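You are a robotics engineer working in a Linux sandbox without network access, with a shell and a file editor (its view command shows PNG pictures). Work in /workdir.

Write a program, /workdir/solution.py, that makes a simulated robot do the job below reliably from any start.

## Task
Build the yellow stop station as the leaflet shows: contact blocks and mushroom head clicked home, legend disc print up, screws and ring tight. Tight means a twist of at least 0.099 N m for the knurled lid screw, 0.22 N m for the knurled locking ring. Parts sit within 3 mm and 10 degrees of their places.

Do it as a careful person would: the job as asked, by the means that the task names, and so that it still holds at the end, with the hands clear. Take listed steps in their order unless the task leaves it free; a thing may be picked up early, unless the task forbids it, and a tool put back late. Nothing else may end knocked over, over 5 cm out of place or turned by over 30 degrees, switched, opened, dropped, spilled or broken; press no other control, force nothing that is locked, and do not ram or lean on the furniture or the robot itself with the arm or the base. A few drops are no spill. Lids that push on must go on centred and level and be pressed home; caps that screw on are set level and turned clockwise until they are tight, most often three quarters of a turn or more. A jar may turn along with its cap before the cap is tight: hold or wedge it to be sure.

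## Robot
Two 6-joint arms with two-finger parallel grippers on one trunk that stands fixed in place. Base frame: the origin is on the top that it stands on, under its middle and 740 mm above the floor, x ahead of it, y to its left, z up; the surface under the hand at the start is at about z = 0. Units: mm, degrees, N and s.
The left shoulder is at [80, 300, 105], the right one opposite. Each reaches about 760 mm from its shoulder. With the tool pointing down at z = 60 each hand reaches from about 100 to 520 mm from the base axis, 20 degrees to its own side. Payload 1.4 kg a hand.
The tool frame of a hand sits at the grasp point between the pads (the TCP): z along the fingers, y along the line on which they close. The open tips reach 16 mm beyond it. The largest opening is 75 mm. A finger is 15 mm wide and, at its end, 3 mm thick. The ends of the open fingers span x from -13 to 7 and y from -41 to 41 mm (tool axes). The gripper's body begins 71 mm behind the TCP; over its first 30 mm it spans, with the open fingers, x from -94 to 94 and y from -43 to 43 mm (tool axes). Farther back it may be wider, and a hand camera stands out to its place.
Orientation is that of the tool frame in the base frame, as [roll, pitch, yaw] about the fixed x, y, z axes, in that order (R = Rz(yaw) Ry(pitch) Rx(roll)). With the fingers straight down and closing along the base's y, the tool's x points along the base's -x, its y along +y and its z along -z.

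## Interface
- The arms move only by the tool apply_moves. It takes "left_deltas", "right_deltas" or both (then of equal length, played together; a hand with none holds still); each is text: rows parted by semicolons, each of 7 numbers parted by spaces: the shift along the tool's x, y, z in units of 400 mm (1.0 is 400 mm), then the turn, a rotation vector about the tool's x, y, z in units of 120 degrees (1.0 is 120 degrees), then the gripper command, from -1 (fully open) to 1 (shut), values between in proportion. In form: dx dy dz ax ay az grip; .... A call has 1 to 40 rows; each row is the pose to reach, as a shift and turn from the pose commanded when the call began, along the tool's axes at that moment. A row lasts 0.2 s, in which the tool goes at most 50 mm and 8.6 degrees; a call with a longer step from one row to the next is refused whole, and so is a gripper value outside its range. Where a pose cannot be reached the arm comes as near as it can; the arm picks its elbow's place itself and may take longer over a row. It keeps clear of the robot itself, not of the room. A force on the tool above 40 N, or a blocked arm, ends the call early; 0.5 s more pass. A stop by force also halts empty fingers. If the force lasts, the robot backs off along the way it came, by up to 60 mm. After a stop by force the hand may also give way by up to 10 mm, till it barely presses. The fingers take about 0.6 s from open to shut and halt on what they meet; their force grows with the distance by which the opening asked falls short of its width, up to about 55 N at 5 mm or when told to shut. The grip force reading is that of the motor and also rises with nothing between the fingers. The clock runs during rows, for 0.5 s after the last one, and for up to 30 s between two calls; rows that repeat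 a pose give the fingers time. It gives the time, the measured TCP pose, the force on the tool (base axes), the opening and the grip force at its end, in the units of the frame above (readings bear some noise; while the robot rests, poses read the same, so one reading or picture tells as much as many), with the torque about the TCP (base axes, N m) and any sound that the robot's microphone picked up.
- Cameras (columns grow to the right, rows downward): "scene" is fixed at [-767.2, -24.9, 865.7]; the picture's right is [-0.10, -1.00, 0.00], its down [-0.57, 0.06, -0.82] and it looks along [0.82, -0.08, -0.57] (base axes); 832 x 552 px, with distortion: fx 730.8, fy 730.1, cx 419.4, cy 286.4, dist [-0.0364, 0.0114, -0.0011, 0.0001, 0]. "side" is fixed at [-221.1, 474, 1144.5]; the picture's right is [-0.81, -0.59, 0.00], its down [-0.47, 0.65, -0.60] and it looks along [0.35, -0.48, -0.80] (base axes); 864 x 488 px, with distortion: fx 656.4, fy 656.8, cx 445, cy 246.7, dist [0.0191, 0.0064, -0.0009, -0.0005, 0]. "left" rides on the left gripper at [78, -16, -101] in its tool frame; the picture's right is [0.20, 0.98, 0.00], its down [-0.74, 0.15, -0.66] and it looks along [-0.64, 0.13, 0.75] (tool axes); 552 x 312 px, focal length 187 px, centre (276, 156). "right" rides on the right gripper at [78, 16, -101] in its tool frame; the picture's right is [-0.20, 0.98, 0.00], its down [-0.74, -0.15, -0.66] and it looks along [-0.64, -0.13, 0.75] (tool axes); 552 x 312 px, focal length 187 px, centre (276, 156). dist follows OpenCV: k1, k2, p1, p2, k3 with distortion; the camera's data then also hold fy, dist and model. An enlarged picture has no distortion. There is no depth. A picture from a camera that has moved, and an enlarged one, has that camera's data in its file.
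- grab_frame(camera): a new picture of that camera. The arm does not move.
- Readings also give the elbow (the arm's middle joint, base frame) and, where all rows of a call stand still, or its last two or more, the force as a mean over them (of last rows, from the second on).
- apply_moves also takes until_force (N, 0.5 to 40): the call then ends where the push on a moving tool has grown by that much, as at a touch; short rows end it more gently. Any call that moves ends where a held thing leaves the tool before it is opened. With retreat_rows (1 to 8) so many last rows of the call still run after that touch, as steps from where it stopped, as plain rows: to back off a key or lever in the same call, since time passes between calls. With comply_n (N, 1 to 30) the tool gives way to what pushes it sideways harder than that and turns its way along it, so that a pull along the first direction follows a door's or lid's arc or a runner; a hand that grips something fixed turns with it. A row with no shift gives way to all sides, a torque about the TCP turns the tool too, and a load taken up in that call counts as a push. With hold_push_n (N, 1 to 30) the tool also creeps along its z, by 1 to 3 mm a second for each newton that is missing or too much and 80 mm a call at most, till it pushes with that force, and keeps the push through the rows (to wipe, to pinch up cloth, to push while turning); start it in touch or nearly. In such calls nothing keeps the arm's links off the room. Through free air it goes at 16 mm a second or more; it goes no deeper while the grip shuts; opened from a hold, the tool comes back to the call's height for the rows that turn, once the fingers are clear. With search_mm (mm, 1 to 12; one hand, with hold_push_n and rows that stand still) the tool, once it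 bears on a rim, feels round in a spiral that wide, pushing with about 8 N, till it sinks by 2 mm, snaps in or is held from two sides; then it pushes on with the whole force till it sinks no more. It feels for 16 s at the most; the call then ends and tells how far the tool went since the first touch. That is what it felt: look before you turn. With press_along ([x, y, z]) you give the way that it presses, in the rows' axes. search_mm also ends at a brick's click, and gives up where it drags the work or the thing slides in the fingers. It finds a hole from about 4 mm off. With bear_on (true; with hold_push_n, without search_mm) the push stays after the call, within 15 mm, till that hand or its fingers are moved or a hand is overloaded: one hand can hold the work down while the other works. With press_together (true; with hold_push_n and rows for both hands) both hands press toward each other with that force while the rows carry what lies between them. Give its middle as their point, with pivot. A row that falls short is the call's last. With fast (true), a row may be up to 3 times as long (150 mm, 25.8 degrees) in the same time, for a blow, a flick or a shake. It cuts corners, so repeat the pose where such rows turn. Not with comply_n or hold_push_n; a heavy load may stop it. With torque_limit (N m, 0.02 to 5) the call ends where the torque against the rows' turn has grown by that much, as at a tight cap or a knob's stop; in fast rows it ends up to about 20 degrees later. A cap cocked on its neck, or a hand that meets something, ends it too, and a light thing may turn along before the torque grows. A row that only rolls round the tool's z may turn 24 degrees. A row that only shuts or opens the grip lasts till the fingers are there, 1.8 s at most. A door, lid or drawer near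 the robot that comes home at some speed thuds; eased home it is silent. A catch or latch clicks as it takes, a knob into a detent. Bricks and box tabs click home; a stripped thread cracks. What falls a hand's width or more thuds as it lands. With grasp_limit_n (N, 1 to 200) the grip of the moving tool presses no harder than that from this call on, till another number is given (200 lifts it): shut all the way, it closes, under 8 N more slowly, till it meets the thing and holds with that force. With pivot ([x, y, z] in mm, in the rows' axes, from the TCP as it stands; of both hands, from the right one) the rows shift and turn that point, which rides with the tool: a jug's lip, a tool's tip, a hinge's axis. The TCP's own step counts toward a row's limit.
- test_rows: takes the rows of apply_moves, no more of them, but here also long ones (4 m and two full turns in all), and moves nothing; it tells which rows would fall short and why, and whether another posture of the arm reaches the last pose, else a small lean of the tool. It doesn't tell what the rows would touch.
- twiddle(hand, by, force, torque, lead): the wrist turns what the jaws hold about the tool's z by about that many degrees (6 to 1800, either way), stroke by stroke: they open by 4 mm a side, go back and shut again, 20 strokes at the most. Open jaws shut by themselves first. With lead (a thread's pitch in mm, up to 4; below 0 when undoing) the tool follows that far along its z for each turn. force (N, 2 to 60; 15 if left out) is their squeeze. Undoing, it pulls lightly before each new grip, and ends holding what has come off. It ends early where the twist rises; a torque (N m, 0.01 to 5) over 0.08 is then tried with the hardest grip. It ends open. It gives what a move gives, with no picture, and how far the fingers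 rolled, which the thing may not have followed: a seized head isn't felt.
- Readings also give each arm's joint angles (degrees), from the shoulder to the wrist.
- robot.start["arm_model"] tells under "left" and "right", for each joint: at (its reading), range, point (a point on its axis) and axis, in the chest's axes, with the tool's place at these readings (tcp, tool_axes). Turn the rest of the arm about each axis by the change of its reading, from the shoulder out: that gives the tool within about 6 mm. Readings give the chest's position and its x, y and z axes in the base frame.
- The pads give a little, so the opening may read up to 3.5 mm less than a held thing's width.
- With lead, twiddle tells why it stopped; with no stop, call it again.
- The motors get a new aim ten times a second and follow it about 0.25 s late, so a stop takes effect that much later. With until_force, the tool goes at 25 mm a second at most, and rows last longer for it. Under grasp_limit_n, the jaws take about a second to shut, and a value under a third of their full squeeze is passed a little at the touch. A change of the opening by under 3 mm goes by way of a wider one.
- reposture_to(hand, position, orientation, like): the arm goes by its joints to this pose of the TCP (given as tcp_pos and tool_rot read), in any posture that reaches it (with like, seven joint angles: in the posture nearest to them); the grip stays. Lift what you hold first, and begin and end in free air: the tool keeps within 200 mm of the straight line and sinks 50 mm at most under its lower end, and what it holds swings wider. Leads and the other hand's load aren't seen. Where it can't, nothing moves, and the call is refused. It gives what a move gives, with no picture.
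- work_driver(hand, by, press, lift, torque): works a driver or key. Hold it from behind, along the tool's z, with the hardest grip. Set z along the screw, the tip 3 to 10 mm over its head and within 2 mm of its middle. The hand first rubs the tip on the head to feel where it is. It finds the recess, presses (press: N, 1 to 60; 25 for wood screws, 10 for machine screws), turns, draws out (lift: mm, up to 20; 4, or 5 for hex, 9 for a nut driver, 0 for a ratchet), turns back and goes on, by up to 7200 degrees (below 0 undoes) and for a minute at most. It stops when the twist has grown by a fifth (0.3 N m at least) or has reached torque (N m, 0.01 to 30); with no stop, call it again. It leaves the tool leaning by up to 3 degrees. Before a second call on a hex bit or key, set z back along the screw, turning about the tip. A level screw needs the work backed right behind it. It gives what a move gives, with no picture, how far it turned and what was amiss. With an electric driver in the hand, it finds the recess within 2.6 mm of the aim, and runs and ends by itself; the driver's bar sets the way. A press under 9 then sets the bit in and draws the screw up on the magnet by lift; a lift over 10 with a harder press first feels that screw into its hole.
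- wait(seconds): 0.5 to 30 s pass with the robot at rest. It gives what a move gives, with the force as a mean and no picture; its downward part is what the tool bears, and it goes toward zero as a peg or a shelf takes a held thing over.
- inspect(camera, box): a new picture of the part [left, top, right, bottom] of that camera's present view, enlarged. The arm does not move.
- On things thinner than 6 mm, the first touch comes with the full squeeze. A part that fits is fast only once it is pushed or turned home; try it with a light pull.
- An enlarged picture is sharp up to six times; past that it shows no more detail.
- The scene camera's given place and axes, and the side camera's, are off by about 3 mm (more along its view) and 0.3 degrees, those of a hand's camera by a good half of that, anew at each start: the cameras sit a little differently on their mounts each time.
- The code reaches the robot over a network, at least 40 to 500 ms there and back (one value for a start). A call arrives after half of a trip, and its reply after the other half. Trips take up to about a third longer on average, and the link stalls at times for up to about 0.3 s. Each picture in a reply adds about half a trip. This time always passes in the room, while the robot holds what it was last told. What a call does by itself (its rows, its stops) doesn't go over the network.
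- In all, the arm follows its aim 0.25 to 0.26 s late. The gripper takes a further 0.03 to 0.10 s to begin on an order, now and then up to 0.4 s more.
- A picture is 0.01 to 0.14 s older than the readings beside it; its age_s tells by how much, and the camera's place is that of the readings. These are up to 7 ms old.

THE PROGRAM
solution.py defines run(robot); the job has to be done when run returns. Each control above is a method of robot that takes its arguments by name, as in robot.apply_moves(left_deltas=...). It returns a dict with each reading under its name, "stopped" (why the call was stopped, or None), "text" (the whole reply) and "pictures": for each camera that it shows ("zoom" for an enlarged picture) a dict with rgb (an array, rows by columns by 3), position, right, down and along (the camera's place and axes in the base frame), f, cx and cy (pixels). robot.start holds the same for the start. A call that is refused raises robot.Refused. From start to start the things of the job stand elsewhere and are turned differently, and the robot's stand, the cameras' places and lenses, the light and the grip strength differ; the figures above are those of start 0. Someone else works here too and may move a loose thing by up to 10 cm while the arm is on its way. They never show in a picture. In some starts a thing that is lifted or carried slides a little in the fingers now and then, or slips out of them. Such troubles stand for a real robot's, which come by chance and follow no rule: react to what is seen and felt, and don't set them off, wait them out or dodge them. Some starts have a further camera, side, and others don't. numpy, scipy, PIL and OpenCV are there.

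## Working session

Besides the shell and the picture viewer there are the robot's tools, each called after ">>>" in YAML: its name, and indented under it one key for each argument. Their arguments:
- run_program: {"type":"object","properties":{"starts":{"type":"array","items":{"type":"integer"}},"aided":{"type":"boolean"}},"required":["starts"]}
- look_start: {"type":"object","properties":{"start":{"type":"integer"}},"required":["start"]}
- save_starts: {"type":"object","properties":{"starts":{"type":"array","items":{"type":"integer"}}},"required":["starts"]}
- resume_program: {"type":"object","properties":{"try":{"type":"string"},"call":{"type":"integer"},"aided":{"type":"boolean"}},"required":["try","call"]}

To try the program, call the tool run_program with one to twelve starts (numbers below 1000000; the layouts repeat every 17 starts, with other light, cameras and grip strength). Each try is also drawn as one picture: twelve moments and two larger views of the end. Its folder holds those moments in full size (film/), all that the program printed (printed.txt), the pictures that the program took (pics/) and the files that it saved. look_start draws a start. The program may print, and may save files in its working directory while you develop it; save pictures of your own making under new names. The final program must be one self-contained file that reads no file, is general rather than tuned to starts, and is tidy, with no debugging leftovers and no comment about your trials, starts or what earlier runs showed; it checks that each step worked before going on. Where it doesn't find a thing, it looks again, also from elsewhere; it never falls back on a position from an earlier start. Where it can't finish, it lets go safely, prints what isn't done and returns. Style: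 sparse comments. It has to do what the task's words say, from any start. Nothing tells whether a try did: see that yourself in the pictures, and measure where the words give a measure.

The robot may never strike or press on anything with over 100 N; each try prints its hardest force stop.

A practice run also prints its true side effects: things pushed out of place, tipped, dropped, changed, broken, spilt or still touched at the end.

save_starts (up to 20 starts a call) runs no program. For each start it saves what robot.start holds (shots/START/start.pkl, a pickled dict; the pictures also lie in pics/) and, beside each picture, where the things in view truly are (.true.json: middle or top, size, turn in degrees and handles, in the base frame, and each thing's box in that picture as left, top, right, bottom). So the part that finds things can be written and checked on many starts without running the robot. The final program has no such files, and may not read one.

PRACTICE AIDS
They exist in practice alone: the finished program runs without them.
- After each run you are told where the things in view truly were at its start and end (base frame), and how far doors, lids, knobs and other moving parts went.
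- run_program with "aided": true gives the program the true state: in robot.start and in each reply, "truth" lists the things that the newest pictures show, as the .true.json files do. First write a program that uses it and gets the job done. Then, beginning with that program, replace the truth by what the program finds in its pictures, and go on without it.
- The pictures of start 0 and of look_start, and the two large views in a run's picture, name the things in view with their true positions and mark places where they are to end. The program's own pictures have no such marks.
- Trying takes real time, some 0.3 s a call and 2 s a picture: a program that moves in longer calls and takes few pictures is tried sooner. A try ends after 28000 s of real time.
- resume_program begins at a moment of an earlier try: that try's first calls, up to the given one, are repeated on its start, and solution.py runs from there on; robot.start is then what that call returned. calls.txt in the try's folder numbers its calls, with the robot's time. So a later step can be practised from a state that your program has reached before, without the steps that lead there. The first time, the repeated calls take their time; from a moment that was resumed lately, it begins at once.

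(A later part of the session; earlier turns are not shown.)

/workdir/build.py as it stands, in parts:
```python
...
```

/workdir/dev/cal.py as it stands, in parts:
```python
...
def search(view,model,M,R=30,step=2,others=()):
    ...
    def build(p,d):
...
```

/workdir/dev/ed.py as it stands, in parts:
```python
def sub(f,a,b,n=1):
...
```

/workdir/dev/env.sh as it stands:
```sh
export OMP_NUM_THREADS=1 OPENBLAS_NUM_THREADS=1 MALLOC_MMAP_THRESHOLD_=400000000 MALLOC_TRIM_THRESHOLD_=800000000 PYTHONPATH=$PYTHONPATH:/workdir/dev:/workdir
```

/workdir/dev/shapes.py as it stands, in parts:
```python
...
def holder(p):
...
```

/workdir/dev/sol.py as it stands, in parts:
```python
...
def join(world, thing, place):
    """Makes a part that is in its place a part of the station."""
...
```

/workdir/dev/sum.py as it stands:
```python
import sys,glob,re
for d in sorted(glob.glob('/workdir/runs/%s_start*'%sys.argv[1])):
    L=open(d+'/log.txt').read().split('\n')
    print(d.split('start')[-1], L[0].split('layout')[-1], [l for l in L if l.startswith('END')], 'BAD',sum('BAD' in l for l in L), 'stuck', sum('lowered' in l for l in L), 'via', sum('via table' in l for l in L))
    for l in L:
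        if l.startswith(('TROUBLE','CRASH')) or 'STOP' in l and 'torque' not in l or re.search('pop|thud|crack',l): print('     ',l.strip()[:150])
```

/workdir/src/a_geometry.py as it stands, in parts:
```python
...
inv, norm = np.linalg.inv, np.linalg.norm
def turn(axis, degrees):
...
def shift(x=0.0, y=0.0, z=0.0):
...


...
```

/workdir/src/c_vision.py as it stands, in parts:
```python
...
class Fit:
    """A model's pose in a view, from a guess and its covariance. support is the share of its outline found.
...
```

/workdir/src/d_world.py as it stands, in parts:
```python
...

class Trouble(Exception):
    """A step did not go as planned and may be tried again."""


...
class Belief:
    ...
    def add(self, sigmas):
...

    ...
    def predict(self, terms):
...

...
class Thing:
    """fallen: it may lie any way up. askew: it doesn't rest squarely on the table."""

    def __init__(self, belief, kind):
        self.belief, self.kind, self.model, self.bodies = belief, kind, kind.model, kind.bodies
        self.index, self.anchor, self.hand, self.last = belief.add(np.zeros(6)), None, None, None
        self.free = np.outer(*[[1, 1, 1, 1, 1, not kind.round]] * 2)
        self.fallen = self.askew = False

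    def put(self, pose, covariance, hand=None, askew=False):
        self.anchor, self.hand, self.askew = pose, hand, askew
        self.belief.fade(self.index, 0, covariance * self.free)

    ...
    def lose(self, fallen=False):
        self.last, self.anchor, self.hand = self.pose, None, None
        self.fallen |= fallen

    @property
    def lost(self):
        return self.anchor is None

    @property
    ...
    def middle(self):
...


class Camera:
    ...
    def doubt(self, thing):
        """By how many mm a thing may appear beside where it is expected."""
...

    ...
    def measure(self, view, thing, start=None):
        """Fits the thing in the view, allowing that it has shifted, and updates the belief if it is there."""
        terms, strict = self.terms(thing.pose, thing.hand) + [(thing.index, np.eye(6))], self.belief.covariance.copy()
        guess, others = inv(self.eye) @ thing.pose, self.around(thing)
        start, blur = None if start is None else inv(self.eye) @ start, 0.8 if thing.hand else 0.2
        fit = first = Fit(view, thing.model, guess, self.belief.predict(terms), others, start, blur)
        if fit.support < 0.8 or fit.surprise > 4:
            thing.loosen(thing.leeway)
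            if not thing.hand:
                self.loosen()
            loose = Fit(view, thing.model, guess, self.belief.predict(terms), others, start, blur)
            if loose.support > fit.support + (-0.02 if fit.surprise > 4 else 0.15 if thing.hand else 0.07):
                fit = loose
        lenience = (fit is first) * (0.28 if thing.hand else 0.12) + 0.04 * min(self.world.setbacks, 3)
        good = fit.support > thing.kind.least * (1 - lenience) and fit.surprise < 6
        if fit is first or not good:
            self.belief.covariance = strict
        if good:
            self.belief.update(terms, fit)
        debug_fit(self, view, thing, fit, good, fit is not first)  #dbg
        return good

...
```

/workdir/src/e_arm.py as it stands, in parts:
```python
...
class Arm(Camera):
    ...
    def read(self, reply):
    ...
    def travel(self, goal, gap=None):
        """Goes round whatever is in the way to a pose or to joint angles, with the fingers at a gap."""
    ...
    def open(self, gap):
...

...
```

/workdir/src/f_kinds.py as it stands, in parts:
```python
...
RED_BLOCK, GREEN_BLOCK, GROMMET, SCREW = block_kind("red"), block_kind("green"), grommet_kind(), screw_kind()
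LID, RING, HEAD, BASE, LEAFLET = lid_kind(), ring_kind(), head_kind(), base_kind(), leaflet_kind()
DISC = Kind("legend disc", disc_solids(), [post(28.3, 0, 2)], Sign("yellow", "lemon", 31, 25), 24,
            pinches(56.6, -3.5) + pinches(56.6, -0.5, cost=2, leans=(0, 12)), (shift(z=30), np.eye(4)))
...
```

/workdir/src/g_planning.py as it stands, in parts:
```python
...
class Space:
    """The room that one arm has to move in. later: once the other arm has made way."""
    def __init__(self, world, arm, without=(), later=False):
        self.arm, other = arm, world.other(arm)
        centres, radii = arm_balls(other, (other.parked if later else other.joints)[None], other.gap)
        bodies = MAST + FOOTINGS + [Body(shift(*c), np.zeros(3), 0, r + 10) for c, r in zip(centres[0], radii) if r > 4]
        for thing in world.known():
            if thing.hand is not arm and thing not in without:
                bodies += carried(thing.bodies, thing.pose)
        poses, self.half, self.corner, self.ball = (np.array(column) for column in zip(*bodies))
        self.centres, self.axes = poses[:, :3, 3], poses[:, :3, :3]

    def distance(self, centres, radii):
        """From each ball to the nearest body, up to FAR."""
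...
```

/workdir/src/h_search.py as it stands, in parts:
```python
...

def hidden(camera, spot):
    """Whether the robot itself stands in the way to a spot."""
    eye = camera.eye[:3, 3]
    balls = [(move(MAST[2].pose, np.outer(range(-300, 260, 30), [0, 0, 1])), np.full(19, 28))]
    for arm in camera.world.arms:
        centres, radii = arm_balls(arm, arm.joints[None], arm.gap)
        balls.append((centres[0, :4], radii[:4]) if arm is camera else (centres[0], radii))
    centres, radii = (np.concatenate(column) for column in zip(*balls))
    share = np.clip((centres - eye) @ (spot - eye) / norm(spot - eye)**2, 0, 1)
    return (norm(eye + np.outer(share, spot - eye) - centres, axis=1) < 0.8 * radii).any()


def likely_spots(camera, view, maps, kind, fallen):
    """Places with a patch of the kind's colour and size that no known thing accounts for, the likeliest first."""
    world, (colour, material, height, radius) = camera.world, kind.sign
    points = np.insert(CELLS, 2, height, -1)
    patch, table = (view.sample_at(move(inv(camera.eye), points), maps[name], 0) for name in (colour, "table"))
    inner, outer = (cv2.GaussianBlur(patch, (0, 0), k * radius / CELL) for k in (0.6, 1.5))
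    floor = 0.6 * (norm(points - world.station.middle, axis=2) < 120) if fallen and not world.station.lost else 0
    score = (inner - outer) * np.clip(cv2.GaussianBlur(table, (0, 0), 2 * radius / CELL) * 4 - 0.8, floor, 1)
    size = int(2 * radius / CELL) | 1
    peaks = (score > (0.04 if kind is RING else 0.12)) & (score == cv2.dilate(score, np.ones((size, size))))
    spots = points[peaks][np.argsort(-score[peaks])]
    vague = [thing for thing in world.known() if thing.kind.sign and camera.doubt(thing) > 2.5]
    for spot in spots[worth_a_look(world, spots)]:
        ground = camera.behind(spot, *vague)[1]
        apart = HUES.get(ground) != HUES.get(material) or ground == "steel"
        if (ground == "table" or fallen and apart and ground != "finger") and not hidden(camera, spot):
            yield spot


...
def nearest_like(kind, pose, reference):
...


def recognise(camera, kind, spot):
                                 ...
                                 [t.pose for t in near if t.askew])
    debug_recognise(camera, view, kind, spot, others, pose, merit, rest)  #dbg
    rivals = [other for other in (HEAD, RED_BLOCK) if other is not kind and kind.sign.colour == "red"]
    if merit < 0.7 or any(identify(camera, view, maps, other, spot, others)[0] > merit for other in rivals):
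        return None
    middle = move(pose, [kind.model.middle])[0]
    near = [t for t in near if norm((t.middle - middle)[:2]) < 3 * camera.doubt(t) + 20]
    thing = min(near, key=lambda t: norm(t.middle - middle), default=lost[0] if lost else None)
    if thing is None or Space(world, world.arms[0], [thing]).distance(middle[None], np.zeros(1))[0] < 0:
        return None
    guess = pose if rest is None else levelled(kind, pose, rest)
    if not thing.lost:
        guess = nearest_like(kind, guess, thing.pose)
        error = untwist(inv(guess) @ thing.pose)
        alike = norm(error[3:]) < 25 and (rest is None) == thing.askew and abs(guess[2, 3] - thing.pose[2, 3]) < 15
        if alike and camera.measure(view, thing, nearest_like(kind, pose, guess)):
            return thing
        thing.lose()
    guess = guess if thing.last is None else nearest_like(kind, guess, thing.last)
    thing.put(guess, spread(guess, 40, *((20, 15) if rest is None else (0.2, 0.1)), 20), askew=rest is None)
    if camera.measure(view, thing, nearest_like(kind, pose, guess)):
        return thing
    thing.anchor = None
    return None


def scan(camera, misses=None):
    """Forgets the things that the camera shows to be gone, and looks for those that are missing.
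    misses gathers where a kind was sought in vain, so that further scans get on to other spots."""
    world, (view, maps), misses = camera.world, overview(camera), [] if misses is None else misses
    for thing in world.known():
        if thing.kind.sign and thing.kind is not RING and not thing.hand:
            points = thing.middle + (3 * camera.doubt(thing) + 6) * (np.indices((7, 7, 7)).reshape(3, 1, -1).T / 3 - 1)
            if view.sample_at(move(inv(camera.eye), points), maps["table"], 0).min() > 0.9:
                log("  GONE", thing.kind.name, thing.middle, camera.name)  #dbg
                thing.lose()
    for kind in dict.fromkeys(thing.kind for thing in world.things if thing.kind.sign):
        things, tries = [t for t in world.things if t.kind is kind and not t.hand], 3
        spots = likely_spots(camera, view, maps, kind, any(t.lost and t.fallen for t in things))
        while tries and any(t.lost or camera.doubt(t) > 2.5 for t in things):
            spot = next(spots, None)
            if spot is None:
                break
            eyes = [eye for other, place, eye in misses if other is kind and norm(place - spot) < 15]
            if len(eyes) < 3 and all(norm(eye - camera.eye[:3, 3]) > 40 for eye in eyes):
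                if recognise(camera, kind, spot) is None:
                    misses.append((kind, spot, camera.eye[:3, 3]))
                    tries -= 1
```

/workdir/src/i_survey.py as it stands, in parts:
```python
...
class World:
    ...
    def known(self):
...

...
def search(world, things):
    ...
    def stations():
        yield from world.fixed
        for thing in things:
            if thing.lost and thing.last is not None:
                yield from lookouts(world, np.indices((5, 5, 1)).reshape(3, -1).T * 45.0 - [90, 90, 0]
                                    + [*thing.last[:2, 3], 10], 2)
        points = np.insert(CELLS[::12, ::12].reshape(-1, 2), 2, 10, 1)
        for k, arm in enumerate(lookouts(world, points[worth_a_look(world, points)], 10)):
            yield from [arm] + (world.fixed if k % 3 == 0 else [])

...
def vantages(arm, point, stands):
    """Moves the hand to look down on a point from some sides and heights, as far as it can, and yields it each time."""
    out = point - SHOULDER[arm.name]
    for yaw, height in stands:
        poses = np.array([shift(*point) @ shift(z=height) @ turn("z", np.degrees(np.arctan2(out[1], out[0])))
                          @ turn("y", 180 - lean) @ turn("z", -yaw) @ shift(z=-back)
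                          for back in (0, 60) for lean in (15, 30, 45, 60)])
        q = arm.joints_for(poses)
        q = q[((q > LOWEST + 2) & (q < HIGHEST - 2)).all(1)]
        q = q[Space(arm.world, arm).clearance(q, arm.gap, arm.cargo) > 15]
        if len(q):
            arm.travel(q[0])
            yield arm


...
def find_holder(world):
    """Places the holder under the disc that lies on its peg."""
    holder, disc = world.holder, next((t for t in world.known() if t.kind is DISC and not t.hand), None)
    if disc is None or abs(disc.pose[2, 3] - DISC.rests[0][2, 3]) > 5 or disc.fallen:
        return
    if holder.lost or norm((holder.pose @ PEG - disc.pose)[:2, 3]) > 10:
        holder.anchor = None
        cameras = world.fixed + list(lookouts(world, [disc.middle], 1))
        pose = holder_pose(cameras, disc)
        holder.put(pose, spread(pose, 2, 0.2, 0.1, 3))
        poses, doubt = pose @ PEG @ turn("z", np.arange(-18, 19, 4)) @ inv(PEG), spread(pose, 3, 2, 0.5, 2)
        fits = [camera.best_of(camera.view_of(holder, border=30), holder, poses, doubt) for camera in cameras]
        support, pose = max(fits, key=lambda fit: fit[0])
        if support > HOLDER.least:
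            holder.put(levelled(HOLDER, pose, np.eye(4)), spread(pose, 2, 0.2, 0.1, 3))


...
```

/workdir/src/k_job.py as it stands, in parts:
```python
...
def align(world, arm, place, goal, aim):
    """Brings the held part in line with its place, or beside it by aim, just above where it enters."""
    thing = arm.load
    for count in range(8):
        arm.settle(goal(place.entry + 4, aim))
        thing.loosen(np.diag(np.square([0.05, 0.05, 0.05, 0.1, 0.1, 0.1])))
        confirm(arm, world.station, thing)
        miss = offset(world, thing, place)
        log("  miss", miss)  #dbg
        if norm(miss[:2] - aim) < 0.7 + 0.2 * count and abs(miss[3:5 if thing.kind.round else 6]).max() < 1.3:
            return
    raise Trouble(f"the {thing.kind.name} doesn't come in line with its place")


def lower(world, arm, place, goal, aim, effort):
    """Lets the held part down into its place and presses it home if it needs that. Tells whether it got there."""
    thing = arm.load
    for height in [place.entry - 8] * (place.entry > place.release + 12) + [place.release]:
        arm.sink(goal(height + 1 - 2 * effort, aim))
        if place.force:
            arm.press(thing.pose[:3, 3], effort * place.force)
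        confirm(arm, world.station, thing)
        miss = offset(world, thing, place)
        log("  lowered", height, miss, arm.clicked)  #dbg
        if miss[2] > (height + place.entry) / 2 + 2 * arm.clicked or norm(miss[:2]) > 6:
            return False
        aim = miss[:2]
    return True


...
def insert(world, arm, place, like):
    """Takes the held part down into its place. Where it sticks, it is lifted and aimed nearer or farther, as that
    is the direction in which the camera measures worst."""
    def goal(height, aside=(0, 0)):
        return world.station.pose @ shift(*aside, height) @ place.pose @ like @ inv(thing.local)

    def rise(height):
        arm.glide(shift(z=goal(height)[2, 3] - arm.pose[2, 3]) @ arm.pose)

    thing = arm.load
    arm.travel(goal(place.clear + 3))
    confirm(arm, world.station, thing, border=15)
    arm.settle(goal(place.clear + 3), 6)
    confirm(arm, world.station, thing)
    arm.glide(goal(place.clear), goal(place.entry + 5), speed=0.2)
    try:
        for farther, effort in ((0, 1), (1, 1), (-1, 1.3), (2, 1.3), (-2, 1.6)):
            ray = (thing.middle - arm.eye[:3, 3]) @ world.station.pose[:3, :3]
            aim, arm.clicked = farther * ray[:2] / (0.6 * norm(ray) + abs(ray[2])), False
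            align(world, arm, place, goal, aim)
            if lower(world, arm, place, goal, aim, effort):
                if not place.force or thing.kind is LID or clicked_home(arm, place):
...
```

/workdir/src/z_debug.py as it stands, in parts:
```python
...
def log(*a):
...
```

View /tmp/m.png

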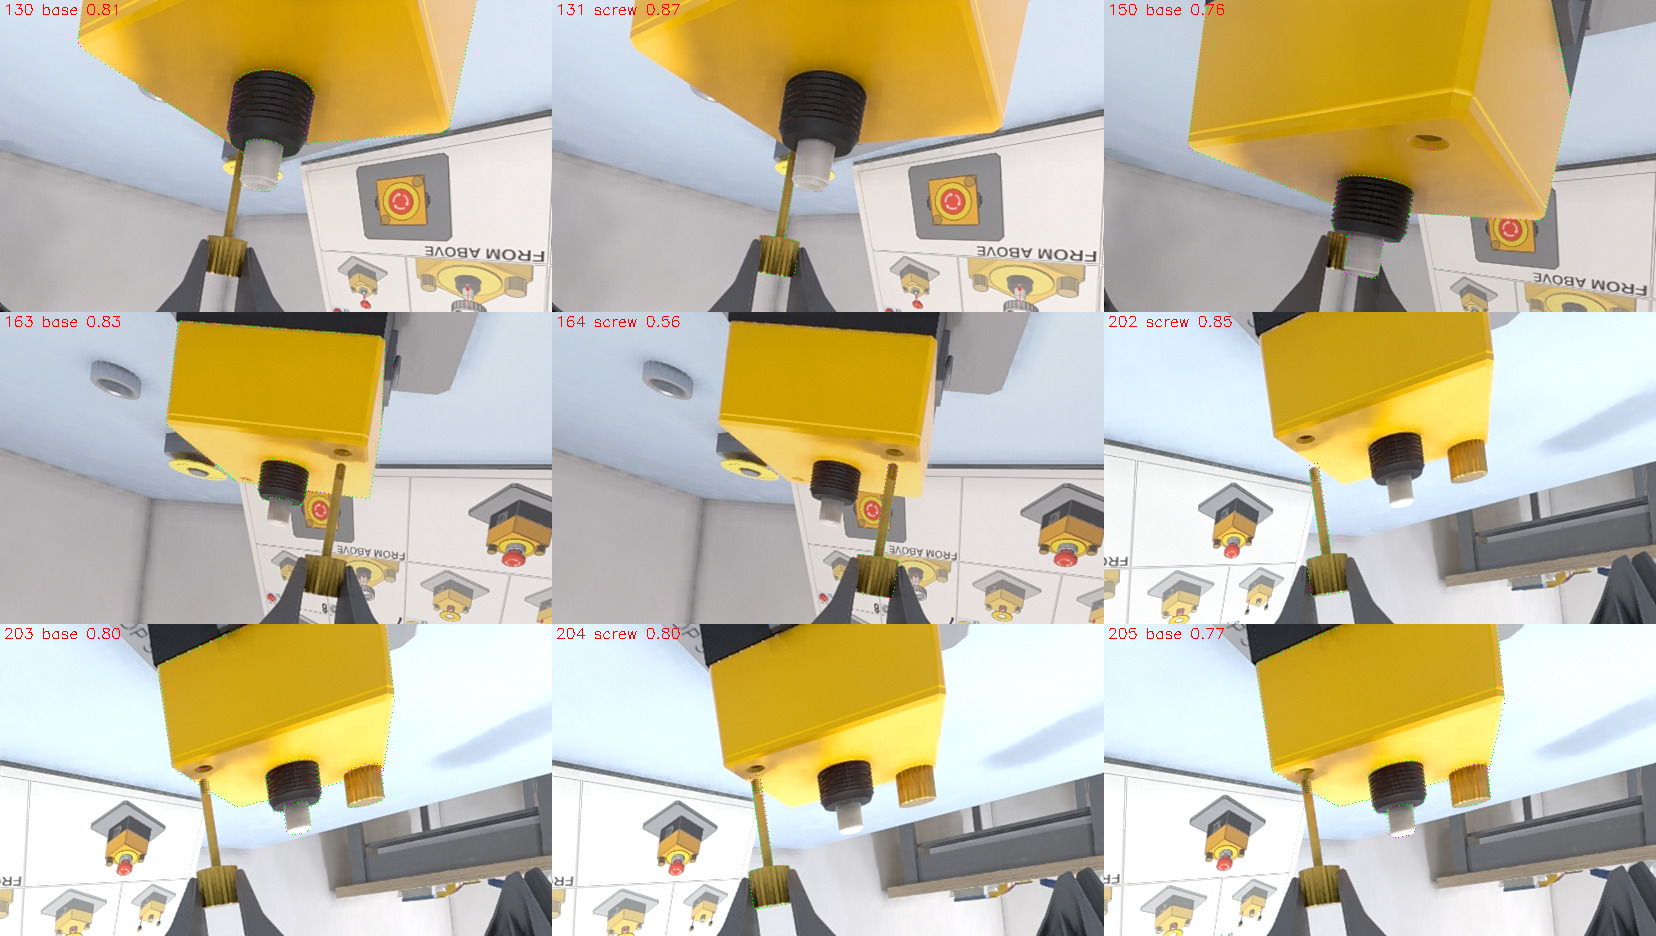

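```bash
cd /workdir && cat > dev/att.py <<'E'
import glob,re,collections,sys
import numpy as np
S=collections.defaultdict(list)
for d in sorted(sum((glob.glob('runs/'+p+'*') for p in sys.argv[1:]),[])):
    try: L=open(d+'/log.txt').read().split('\n')
    except: continue
    cur=[]
    for l in L:
        if l.startswith('  lowered'):
            v=[float(x) for x in re.findall(r'-?\d+\.?\d*',l)]; cur.append(v)
        m=re.search('DONE (.*) t=',l)
        if m:
            k=m.group(1)
            a=[c for c in cur if c[0]==cur[0][0]] if cur else []
            S[k].append((d[5:],len(a),a)); cur=[]
for k,v in S.items():
    print(k,sorted(collections.Counter(n for _,n,_ in v).items()))
    for d,n,a in v:
        if n>1 and k in('screw','lid','ring','mushroom head'): print('   ',d,' '.join('(%.1f %.1f %.1f)'%tuple(c[1:4]) for c in a[:6]))
E
python3 dev/att.py 04 05
```

```text
red block [(1, 121)]
green block [(1, 59), (2, 1), (6, 1)]
grommet [(1, 103), (2, 5), (3, 5), (5, 1)]
lid [(1, 47), (2, 4), (3, 4)]
    041_start1107 (0.3 0.3 2.6) (-0.1 -0.0 -0.5)
    042_start2010 (-0.2 0.0 7.8) (3.3 -0.8 8.2) (-0.9 0.9 1.2)
    046_start2019 (1.1 -0.5 4.6) (1.7 -0.9 4.3) (-0.8 0.1 -0.4)
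    050_start3009 (1.3 0.7 3.3) (-0.6 0.4 0.1)
    051_start3008 (1.0 -1.9 4.4) (-0.3 0.5 -0.1)
    055_start4002 (0.9 -0.2 3.9) (0.6 -0.2 2.7) (-0.4 -0.8 0.2)
    055_start4005 (0.3 -1.3 3.9) (-0.3 0.5 -0.6)
    057_start4033 (1.0 -0.8 8.0) (-0.6 0.2 8.5) (-0.6 0.7 -0.3)
screw [(1, 98), (2, 1), (3, 6), (4, 1), (5, 1), (15, 1)]
    041_start1111 (-0.1 -2.2 33.5) (-0.4 -4.0 34.1) (-0.2 0.0 24.9)
    048_start2029 (-0.4 -2.4 32.4) (-0.6 -2.5 33.0) (0.1 -0.1 24.8)
    049_start3001 (-1.0 -1.8 32.9) (-3.2 -8.1 34.8) (0.1 -0.3 25.6)
    055_start4000 (2.9 0.2 32.5) (2.8 0.5 33.1) (0.5 0.3 26.4)
    055_start4009 (0.1 -0.5 33.3) (3.2 -6.6 35.0) (-0.5 0.5 23.9)
    057_start4013 (-0.4 -2.2 32.9) (-1.9 -3.0 34.2) (0.2 -0.7 26.7)
    057_start4015 (5.0 -3.5 34.3) (6.0 -7.0 30.8) (0.8 -0.2 34.0) (8.4 -6.3 34.3) (-1.3 2.1 21.2)
    057_start4021 (-1.2 -1.6 32.6) (-1.6 -2.4 33.9) (-0.1 0.4 25.4) (-0.2 -0.5 25.3)
    057_start4021 (5.0 -1.8 34.5) (5.2 -1.6 34.5) (-1.0 0.1 33.8) (7.6 -3.1 34.3) (-1.7 1.1 32.2) (4.8 -2.0 34.4)
    057_start4033 (2.0 -0.7 32.6) (0.7 -1.4 24.0)
legend disc [(1, 48), (3, 4), (5, 1)]
ring [(1, 48), (2, 4), (3, 1)]
    041_start1114 (0.0 0.4 11.0) (-0.2 0.2 10.9)
    046_start2015 (0.3 -0.4 11.0) (0.1 -0.6 9.3)
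    055_start4010 (-0.5 -0.3 11.1) (-0.3 -0.3 9.3)
    057_start4021 (-0.0 -0.4 10.9) (-0.1 -0.9 11.5) (0.2 -0.5 9.1)
    057_start4033 (2.2 -1.2 11.2) (0.7 -0.3 9.6)
mushroom head [(1, 53)]
```

```bash
cd /workdir && . dev/env.sh && cat dev/ed.py && grep -n "\.last\b\|anchor" src/*.py dev/stub.py dev/t*.py | grep -v "^src/z" && cat > /tmp/e.py <<'E'
import sys; sys.path.insert(0,'dev')
from ed import *
sub('d_world.py','''    """fallen: it may lie any way up. askew: it doesn't rest squarely on the table."""''',
'''    """lost: its pose, if it has one, is only where it was last. fallen: it may lie any way up.
    askew: it doesn't rest squarely on the table."""''')
sub('d_world.py','''        self.index, self.anchor, self.hand, self.last = belief.add(np.zeros(6)), None, None, None
''','''        self.index, self.anchor, self.hand = belief.add(np.zeros(6)), None, None
''')
sub('d_world.py','''        self.fallen = self.askew = False
''','''        self.lost, self.fallen, self.askew = True, False, False
''')
sub('d_world.py','''        self.anchor, self.hand, self.askew = pose, hand, askew
''','''        self.anchor, self.hand, self.lost, self.askew = pose, hand, False, askew
''')
sub('d_world.py','''        self.last, self.anchor, self.hand = self.pose, None, None
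        self.fallen |= fallen

    @property
    def lost(self):
        return self.anchor is None
''','''        self.anchor, self.hand, self.lost = self.pose, None, True
        self.fallen |= fallen
''')
sub('d_world.py','''        if fit.support < 0.8 or fit.surprise > 4:
''','''        if thing.hand and fit.length < 15:
            return True  # it is out of sight behind the work
        if fit.support < 0.8 or fit.surprise > 4:
''')
sub('d_world.py','''            loose = Fit(view, thing.model, guess, self.belief.predict(terms), others, start, blur)
''','''            starts = [start] + list(fit.pose @ ONE_SLOT_OFF) * (thing is self.world.station and fit.support < 0.72)
            loose = max((Fit(view, thing.model, guess, self.belief.predict(terms), others, pose, blur)
                         for pose in starts), key=lambda fit: fit.support)
''')
sub('d_world.py','''

class Trouble(Exception):''','''
ONE_SLOT_OFF = shift(np.array([17, -17]))  # where the ribs of the base match its picture as well


class Trouble(Exception):''')
sub('h_search.py','''    if thing is None or Space(world, world.arms[0], [thing]).distance(middle[None], np.zeros(1))[0] < 0:
        return None
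''','''    threaded = kind is DISC or kind is RING and rest is None  # something else may stand in its hole
    if thing is None or not threaded and Space(world, world.arms[0], [thing]).distance(middle[None], np.zeros(1)) < 0:
        return None
''')
sub('h_search.py','''    guess = guess if thing.last is None else nearest_like(kind, guess, thing.last)
''','''    last = thing.anchor
    guess = guess if last is None else nearest_like(kind, guess, last)
''')
sub('h_search.py','''    thing.anchor = None
''','''    thing.anchor, thing.lost = last, True
''')
sub('h_search.py','''def hidden(camera, spot):''','''def hidden(camera, spot, bulk=0.8):''')
sub('h_search.py','''< 0.8 * radii).any()''','''< bulk * radii).any()''')
sub('h_search.py','''        if thing.kind.sign and thing.kind is not RING and not thing.hand:
''','''        if thing.kind.sign and thing.kind is not RING and not thing.hand and not hidden(camera, thing.middle, 1.2):
''')
sub('h_search.py','''and camera.doubt(thing) > 2.5]
''','''and camera.doubt(thing) > 2.5]
    vague += [world.holder] * (kind is DISC)
''')
sub('i_survey.py','''thing.last is not None''','''thing.anchor is not None''')
sub('i_survey.py','''[*thing.last[:2, 3], 10]''','''[*thing.pose[:2, 3], 10]''')
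sub('i_survey.py','''        holder.anchor = None
''','''        holder.lost = True
''')
sub('i_survey.py','''@ turn("z", -yaw) @ shift(z=-back)''','''@ turn("z", -yaw) @ shift(0.8 * max(height - 80, 0), 0, -back)''')
sub('g_planning.py','''        for thing in world.known():
            if thing.hand is not arm and thing not in without:
''','''        for thing in world.things:
            there = not thing.lost or thing is world.station and thing.anchor is not None
            if there and thing.hand is not arm and thing not in without:
''')
sub('k_job.py','''        if miss[2] > (height + place.entry) / 2 + 2 * arm.clicked or norm(miss[:2]) > 6:
''','''        cocked = 0.6 * norm(miss[3:5]) / (1 + world.setbacks) if thing.kind is LID else 0
        if miss[2] + cocked > (height + place.entry) / 2 + 2 * arm.clicked or norm(miss[:2]) > 6:
''')
sub('k_job.py','''        for farther, effort in ((0, 1), (1, 1), (-1, 1.3), (2, 1.3), (-2, 1.6)):
''','''        for farther, effort in zip(aims, (1, 1, 1.3, 1.3, 1.6)):
''')
sub('k_job.py','''    is the direction in which the camera measures worst."""''','''    is the direction in which the camera measures worst. A screw's tip skids away from the hand, so it aims short."""''')
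sub('k_job.py','''    thing = arm.load
    arm.travel(goal(place.clear + 3))''','''    thing = arm.load
    aims = (-0.8, -2.2, -3.6, 0.6, -5) if thing.kind is SCREW else (0, -1, 1, -2, 2)
    arm.travel(goal(place.clear + 3))''')
E
python3 /tmp/e.py && sed -n 1,60p src/a_geometry.py && python3 build.py
```

```text
def sub(f,a,b,n=1):
    p='/workdir/src/'+f;s=open(p).read();assert s.count(a)>=1,(f,a);open(p,'w').write(s.replace(a,b) if n==0 else s.replace(a,b,n))
def cut(f,a,b,new):
    "replace from the start of a up to the start of b"
    p='/workdir/src/'+f;s=open(p).read();i=s.index(a);j=len(s) if b is None else s.index(b,i+1);open(p,'w').write(s[:i]+new+s[j:])
src/d_world.py:67:        self.index, self.anchor, self.hand, self.last = belief.add(np.zeros(6)), None, None, None
src/d_world.py:72:        self.anchor, self.hand, self.askew = pose, hand, askew
src/d_world.py:79:        self.last, self.anchor, self.hand = self.pose, None, None
src/d_world.py:84:        return self.anchor is None
src/d_world.py:96:        self.anchor = self.anchor @ twist(self.belief.mean[self.index])
src/d_world.py:98:        return self.anchor
src/h_search.py:218:    guess = guess if thing.last is None else nearest_like(kind, guess, thing.last)
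src/h_search.py:222:    thing.anchor = None
src/i_survey.py:90:            if thing.lost and thing.last is not None:
src/i_survey.py:92:                                    + [*thing.last[:2, 3], 10], 2)
src/i_survey.py:151:        holder.anchor = None
dev/stub.py:10:        k=KINDS[t['name']];th=[u for u in w.things if u.kind is k and u.anchor is None][0];P=true_pose(t,k);th.put(P,spread(P,1,.2,.1,1));w.ground.append(P[:2,3])
dev/stub.py:17:        if th.anchor is None: out.append(th.kind.name+' MISSING');continue
"""Assembles the stop station: contact blocks, grommets, lid, screws, legend disc, ring and mushroom head.

Parts are located by fitting their outlines to pictures. Every fit also refines one Kalman filter that holds the
parts' poses together with the errors of the arms and cameras. Units are mm, degrees and N.
"""
import collections
import contextlib
import functools
import itertools
import re

import cv2
import numpy as np
from scipy.spatial import ConvexHull
from scipy.spatial.transform import Rotation

# ---------------------------------------------------------------------------------------------- geometry

inv, norm = np.linalg.inv, np.linalg.norm


def turn(axis, degrees):
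    a, i = np.radians(degrees), "xyz".index(axis)
    j, k = (i + 1) % 3, (i + 2) % 3
    M = np.zeros(np.shape(a) + (4, 4))
    M[..., i, i] = M[..., 3, 3] = 1
    M[..., j, j] = M[..., k, k] = np.cos(a)
    M[..., k, j], M[..., j, k] = np.sin(a), -np.sin(a)
    return M


def shift(x=0.0, y=0.0, z=0.0):
    M = np.tile(np.eye(4), np.broadcast(x, y, z).shape + (1, 1))
    M[..., 0, 3], M[..., 1, 3], M[..., 2, 3] = x, y, z
    return M


def frame(axes, origin):
    return np.r_[np.c_[axes, origin], [[0, 0, 0, 1]]]


def twist(x):
    return frame(Rotation.from_rotvec(x[3:], degrees=True).as_matrix(), x[:3])


def untwist(M):
    return np.r_[M[:3, 3], Rotation.from_matrix(M[:3, :3]).as_rotvec(degrees=True)]


def adjoint(M):
    A = np.kron(np.eye(2), M[:3, :3])
    A[:3, 3:] = np.radians(np.cross(M[:3, 3], M[:3, :3].T).T)
    return A


def move(M, points):
    return np.asarray(points) @ np.swapaxes(M[..., :3, :3], -1, -2) + M[..., None, :3, 3]


def blend(a, b, share):
2314 lines
```

```bash
cd /workdir && . dev/env.sh && sed -i 's/u.anchor is None/u.lost/; s/if th.anchor is None/if th.lost/' dev/stub.py && python3 build.py
```

```text
2314 lines
```

>>> run_program:
  starts: [4029,4027,4021,4037,4012]

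```text
start 4029: the program ran to its end; ended at 1311 s after 627 calls; force stops 0; side effects: none; picture: runs/058_start4029/film.png
truly, at the start (base frame, mm): stop station base middle [303.0, -132.0, 24.0], turned -140.0 degrees; cable grommet middle [180.0, -248.0, 10.0], turned 58.0 degrees; cable grommet middle [343.0, 2.0, 10.0], turned 125.0 degrees; stop station lid middle [305.0, -316.0, 30.0], turned -141.0 degrees; legend disc middle [547.0, -170.0, 31.0], turned -50.0 degrees; contact block middle [188.0, 37.0, 22.0], turned -18.0 degrees; contact block middle [244.0, -24.0, 22.0], turned -46.0 degrees; contact block middle [137.0, -93.0, 22.0], turned 30.0 degrees; knurled lid screw middle [114.0, -204.0, 8.0], turned 25.0 degrees; knurled lid screw middle [487.0, -312.0, 8.0], turned 166.0 degrees; knurled locking ring middle [393.0, -243.0, 5.0], turned 101.0 degrees; mushroom head middle [104.0, 41.0, 11.0], turned -49.0 degrees; screw holder middle [519.0, -135.0, 18.0], turned -50.0 degrees; stop station leaflet middle [525.0, 63.0, 133.0], turned -45.0 degrees
truly, at the end (base frame, mm): stop station base middle [303.0, -132.0, 24.0], turned -141.0 degrees; cable grommet middle [276.0, -154.0, 32.0], turned -140.0 degrees; cable grommet middle [331.0, -109.0, 32.0], turned 39.0 degrees; stop station lid middle [303.0, -132.0, 73.0], turned -141.0 degrees; legend disc middle [304.0, -132.0, 78.0], turned -42.0 degrees; contact block middle [317.0, -121.0, 35.0], turned 40.0 degrees; contact block middle [303.0, -132.0, 35.0], turned -140.0 degrees; contact block middle [290.0, -142.0, 35.0], turned 40.0 degrees; knurled lid screw middle [299.0, -170.0, 67.0], turned 77.0 degrees; knurled lid screw middle [308.0, -93.0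, 67.0], turned 117.0 degrees; knurled locking ring middle [303.0, -132.0, 84.0], turned 100.0 degrees; mushroom head middle [303.0, -132.0, 104.0], turned -100.0 degrees; stop station leaflet middle [525.0, 63.0, 133.0], turned -45.0 degrees; screw holder middle [519.0, -135.0, 18.0], turned -50.0 degrees
the lid is not where it should be; trying again

start 4027: the program ran to its end; ended at 980 s after 618 calls; force stops 0; side effects: none; picture: runs/058_start4027/film.png
truly, at the start (base frame, mm): stop station base middle [378.0, -187.0, 24.0], turned -45.0 degrees; cable grommet middle [547.0, -156.0, 10.0], turned 147.0 degrees; cable grommet middle [410.0, -46.0, 10.0], turned 10.0 degrees; stop station lid middle [417.0, -453.0, 30.0], turned -19.0 degrees; legend disc middle [577.0, -294.0, 31.0], turned -40.0 degrees; contact block middle [236.0, -14.0, 22.0], turned 112.0 degrees; contact block middle [501.0, -129.0, 22.0], turned -10.0 degrees; contact block middle [439.0, -90.0, 22.0], turned 98.0 degrees; knurled lid screw middle [314.0, -106.0, 8.0], turned 143.0 degrees; knurled lid screw middle [733.0, -292.0, 8.0], turned 148.0 degrees; knurled locking ring middle [536.0, -363.0, 5.0], turned 159.0 degrees; mushroom head middle [344.0, -14.0, 11.0], turned -171.0 degrees; screw holder middle [542.0, -265.0, 18.0], turned -40.0 degrees; stop station leaflet middle [610.0, -31.0, 133.0], turned -48.0 degrees
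truly, at the end (base frame, mm): stop station base middle [378.0, -188.0, 24.0], turned -45.0 degrees; cable grommet middle [352.0, -163.0, 32.0], turned 135.0 degrees; cable grommet middle [403.0, -213.0, 32.0], turned -45.0 degrees; stop station lid middle [377.0, -188.0, 73.0], turned -45.0 degrees; legend disc middle [377.0, -188.0, 78.0], turned -23.0 degrees; contact block middle [390.0, -200.0, 35.0], turned -45.0 degrees; contact block middle [378.0, -188.0, 35.0], turned -44.0 degrees; contact block middle [366.0, -176.0, 35.0], turned -44.0 degrees; knurled lid screw middle [417.0, -188.0, 67.0], turned 89.0 degrees; knurled lid screw middle [339.0, -187.0, 67.0], turned 135.0 degrees; knurled locking ring middle [377.0, -188.0, 84.0], turned 164.0 degrees; mushroom head middle [377.0, -188.0, 104.0], turned 160.0 degrees; screw holder middle [542.0, -265.0, 18.0], turned -40.0 degrees
the grommet is not where it should be; trying again

start 4021: the program ran to its end; ended at 1103 s after 681 calls; force stops 0; side effects: none; picture: runs/058_start4021/film.png
truly, at the start (base frame, mm): stop station base middle [305.0, 83.0, 24.0], turned 73.0 degrees; cable grommet middle [451.0, 148.0, 10.0], turned 71.0 degrees; cable grommet middle [204.0, 317.0, 10.0], turned -145.0 degrees; stop station lid middle [321.0, -208.0, 30.0], turned -87.0 degrees; legend disc middle [453.0, -119.0, 31.0], turned -85.0 degrees; contact block middle [204.0, 253.0, 22.0], turned 163.0 degrees; contact block middle [288.0, 380.0, 22.0], turned 149.0 degrees; contact block middle [186.0, -1.0, 22.0], turned -28.0 degrees; knurled lid screw middle [440.0, 106.0, 8.0], turned -76.0 degrees; knurled lid screw middle [155.0, -189.0, 8.0], turned -28.0 degrees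; knurled locking ring middle [343.0, -96.0, 5.0], turned 64.0 degrees; mushroom head middle [176.0, 378.0, 11.0], turned 47.0 degrees; screw holder middle [448.0, -74.0, 18.0], turned -85.0 degrees; stop station leaflet middle [610.0, 84.0, 133.0], turned -89.0 degrees
truly, at the end (base frame, mm): stop station base middle [304.0, 83.0, 24.0], turned 73.0 degrees; cable grommet middle [294.0, 49.0, 32.0], turned -107.0 degrees; cable grommet middle [315.0, 117.0, 32.0], turned 73.0 degrees; stop station lid middle [304.0, 83.0, 73.0], turned -106.0 degrees; legend disc middle [304.0, 83.0, 78.0], turned -33.0 degrees; contact block middle [300.0, 67.0, 35.0], turned 73.0 degrees; contact block middle [304.0, 83.0, 35.0], turned 73.0 degrees; contact block middle [309.0, 99.0, 35.0], turned -107.0 degrees; knurled lid screw middle [322.0, 49.0, 67.0], turned 10.0 degrees; knurled lid screw middle [286.0, 118.0, 67.0], turned 128.0 degrees; knurled locking ring middle [304.0, 83.0, 84.0], turned 97.0 degrees; mushroom head middle [304.0, 83.0, 104.0], turned -44.0 degrees; screw holder middle [449.0, -73.0, 18.0], turned -84.0 degrees
the grommet is not where it should be; trying again

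start 4037: the program ran to its end; ended at 1025 s after 634 calls; force stops 0; side effects: none; picture: runs/058_start4037/film.png
truly, at the start (base frame, mm): stop station base middle [282.0, 74.0, 24.0], turned -121.0 degrees; cable grommet middle [378.0, 215.0, 10.0], turned 171.0 degrees; cable grommet middle [398.0, 95.0, 10.0], turned 49.0 degrees; stop station lid middle [443.0, -248.0, 30.0], turned -46.0 degrees; legend disc middle [432.0, -126.0, 31.0], turned -93.0 degrees; contact block middle [186.0, 219.0, 22.0], turned -171.0 degrees; contact block middle [470.0, 376.0, 22.0], turned -21.0 degrees; contact block middle [312.0, 265.0, 22.0], turned -54.0 degrees; knurled lid screw middle [165.0, -100.0, 8.0], turned 100.0 degrees; knurled lid screw middle [340.0, -133.0, 8.0], turned 110.0 degrees; knurled locking ring middle [326.0, -227.0, 5.0], turned -39.0 degrees; mushroom head middle [427.0, 251.0, 11.0], turned -13.0 degrees; screw holder middle [434.0, -81.0, 18.0], turned -93.0 degrees; stop station leaflet middle [584.0, 120.0, 133.0], turned -87.0 degrees
truly, at the end (base frame, mm): stop station base middle [281.0, 74.0, 24.0], turned -121.0 degrees; cable grommet middle [299.0, 104.0, 32.0], turned -121.0 degrees; cable grommet middle [264.0, 44.0, 32.0], turned -121.0 degrees; stop station lid middle [281.0, 75.0, 73.0], turned 60.0 degrees; legend disc middle [282.0, 75.0, 78.0], turned -54.0 degrees; contact block middle [290.0, 89.0, 35.0], turned -121.0 degrees; contact block middle [281.0, 74.0, 35.0], turned -121.0 degrees; contact block middle [273.0, 59.0, 35.0], turned -121.0 degrees; knurled lid screw middle [272.0, 112.0, 67.0], turned 16.0 degrees; knurled lid screw middle [290.0, 36.0, 67.0], turned 20.0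 degrees; knurled locking ring middle [281.0, 75.0, 84.0], turned -4.0 degrees; mushroom head middle [281.0, 74.0, 104.0], turned -58.0 degrees; screw holder middle [435.0, -81.0, 18.0], turned -93.0 degrees

start 4012: the program ran to its end; ended at 1091 s after 595 calls; force stops 0; side effects: none; picture: runs/058_start4012/film.png
truly, at the start (base frame, mm): stop station base middle [303.0, -132.0, 24.0], turned -140.0 degrees; cable grommet middle [180.0, -248.0, 10.0], turned 58.0 degrees; cable grommet middle [343.0, 2.0, 10.0], turned 125.0 degrees; stop station lid middle [305.0, -316.0, 30.0], turned -141.0 degrees; legend disc middle [547.0, -170.0, 31.0], turned -50.0 degrees; contact block middle [188.0, 37.0, 22.0], turned -18.0 degrees; contact block middle [244.0, -24.0, 22.0], turned -46.0 degrees; contact block middle [137.0, -93.0, 22.0], turned 30.0 degrees; knurled lid screw middle [114.0, -204.0, 8.0], turned 25.0 degrees; knurled lid screw middle [487.0, -312.0, 8.0], turned 166.0 degrees; knurled locking ring middle [393.0, -243.0, 5.0], turned 101.0 degrees; mushroom head middle [104.0, 41.0, 11.0], turned -49.0 degrees; screw holder middle [519.0, -135.0, 18.0], turned -50.0 degrees; stop station leaflet middle [525.0, 63.0, 133.0], turned -45.0 degrees
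truly, at the end (base frame, mm): stop station base middle [303.0, -132.0, 24.0], turned -141.0 degrees; cable grommet middle [276.0, -154.0, 32.0], turned 38.0 degrees; cable grommet middle [331.0, -109.0, 32.0], turned 39.0 degrees; stop station lid middle [303.0, -132.0, 73.0], turned -141.0 degrees; legend disc middle [303.0, -132.0, 78.0], turned -35.0 degrees; contact block middle [316.0, -121.0, 35.0], turned 39.0 degrees; contact block middle [303.0, -132.0, 35.0], turned -141.0 degrees; contact block middle [290.0, -142.0, 35.0], turned 40.0 degrees; knurled lid screw middle [299.0, -170.0, 67.0], turned 97.0 degrees; knurled lid screw middle [308.0, -93.0, 67.0], turned 96.0 degrees; knurled locking ring middle [303.0, -132.0, 84.0], turned 100.0 degrees; mushroom head middle [303.0, -132.0, 104.0], turned -99.0 degrees; stop station leaflet middle [525.0, 63.0, 133.0], turned -45.0 degrees; screw holder middle [519.0, -135.0, 18.0], turned -50.0 degrees
```

```bash
cd /workdir && . dev/env.sh && python3 dev/sum.py 058; python3 dev/att.py 058; for d in runs/058*; do echo -n "$(basename $d) "; grep -E "fit[0-9]+ (right|left) base" $d/log.txt | head -4 | sed -E 's/.*(right|left) base (ok|BAD)( LOOSE)? s=([0-9.]+) z=([0-9.]+).*/\4\/\5\3/' | tr '\n' ' '; echo; done; python3 build.py final && awk 'length>120' solution.py | wc -l && grep -n "log(\|debug\|checkpoint\|dbg" solution.py
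```

```text
4012  0 ['scene'] ['END 11 t=1091 cpu 35 rss 219'] BAD 0 stuck 15 via 3
4021  9 ['scene', 'side'] ['END 11 t=1103 cpu 39 rss 231'] BAD 1 stuck 16 via 3
      TROUBLE the grommet is not where it should be t=218
4027  15 ['scene', 'side'] ['END 11 t=980 cpu 33 rss 229'] BAD 2 stuck 13 via 2
      TROUBLE the grommet is not where it should be t=246
4029  0 ['scene', 'side'] ['END 11 t=1311 cpu 37 rss 233'] BAD 1 stuck 14 via 3
      TROUBLE the lid is not where it should be t=399
4037  8 ['scene', 'side'] ['END 11 t=1024 cpu 30 rss 230'] BAD 0 stuck 17 via 1
      STOP left 1016.2 None ["left hand out of reach, approached as far as the arm can: row 1 (row 1: the arm can't take that pose from this posture; short 
red block [(1, 10)]
green block [(1, 5)]
grommet [(1, 8), (2, 2)]
lid [(1, 5)]
screw [(1, 9), (4, 1)]
    058_start4037 (-0.7 -2.9 30.4) (-0.6 -2.8 32.7) (-0.4 -2.2 32.9) (-0.7 -2.6 27.5)
legend disc [(1, 2), (2, 2), (4, 1)]
ring [(1, 5)]
mushroom head [(1, 5)]
058_start4012 0.93/2.8 0.95/1.8 0.89/1.0 0.94/1.3 
058_start4021 0.94/0.9 0.87/0.8 0.90/1.1 0.90/0.8 
058_start4027 0.90/1.9 0.93/0.7 0.96/1.4 0.88/1.1 
058_start4029 0.94/2.9 0.95/1.7 0.91/1.2 0.95/1.2 
058_start4037 0.94/0.9 0.91/1.3 0.92/1.1 0.91/0.9 
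2171 lines
0
266:    return np.stack([np.log(0.3 * r + 0.59 * g + 0.11 * b + 15), 4 * (r - g) / total, 2 * (r + g - 2 * b) / total], -1)
```

>>> run_program:
  starts: [5000,5001,5002,5003,5004,5005,5006,5007,5008,5009]

```text
start 5000: the simulator could not run this start; take another

start 5001: the simulator could not run this start; take another

start 5002: the simulator could not run this start; take another

start 5003: the simulator could not run this start; take another

start 5004: the simulator could not run this start; take another

start 5005: the simulator could not run this start; take another

start 5006: the simulator could not run this start; take another

start 5007: the simulator could not run this start; take another

start 5008: the simulator could not run this start; take another

start 5009: the simulator could not run this start; take another
```

```bash
cd /workdir; ls -d runs/059* 2>/dev/null; ls -la runs/059_start5000 2>/dev/null; df -h /workdir /tmp | cat; du -sh runs; free -m; . dev/env.sh; python3 -c "import solution; print('imports', solution.run)"; rm -rf __pycache__
```

```text
runs/059_start5000
runs/059_start5001
runs/059_start5002
runs/059_start5003
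runs/059_start5004
runs/059_start5005
runs/059_start5006
runs/059_start5007
runs/059_start5008
runs/059_start5009
total 124
drwxr-xr-x   4 agent agent   4096 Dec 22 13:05 .
drwxr-xr-x 165 agent agent   4096 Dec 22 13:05 ..
drwxr-xr-x   2 agent agent   4096 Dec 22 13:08 .link
drwxr-xr-x   2 agent agent   4096 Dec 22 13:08 pics
-rw-r--r--   1 agent agent      0 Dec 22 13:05 printed.txt
-rw-r--r--   1 agent agent 110437 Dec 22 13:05 solution.py
Filesystem      Size  Used Avail Use% Mounted on
/dev/vda        252G   19G   63G  23% /
/dev/vda        252G   19G   63G  23% /
17G	runs
               total        used        free      shared  buff/cache   available
Mem:            3984         389        3351          13         515        3595
Swap:              0           0           0
imports <function run at 0x7fbff7d9d080>
```

```bash
cd /workdir && for d in runs/059*; do echo "$d pics=$(ls $d/pics 2>/dev/null | wc -l) printed=$(wc -c < $d/printed.txt 2>/dev/null)"; done; ls -la --time-style=full-iso runs/059_start5000/pics | tail -3; uptime
```

```text
runs/059_start5000 pics=110 printed=0
runs/059_start5001 pics=94 printed=0
runs/059_start5002 pics=160 printed=0
runs/059_start5003 pics=168 printed=0
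runs/059_start5004 pics=102 printed=0
runs/059_start5005 pics=86 printed=0
runs/059_start5006 pics=156 printed=0
runs/059_start5007 pics=118 printed=0
runs/059_start5008 pics=114 printed=0
runs/059_start5009 pics=112 printed=0
-rw-r--r-- 1 agent agent 187319 1970-01-01 00:00:00.000000000 +0000 079_zoom.png
-rw-r--r-- 1 agent agent    194 1970-01-01 00:00:00.000000000 +0000 081_zoom.json
-rw-r--r-- 1 agent agent 186850 1970-01-01 00:00:00.000000000 +0000 081_zoom.png
 13:09:13 up 44 min,  0 users,  load average: 0.08, 0.15, 0.20
```

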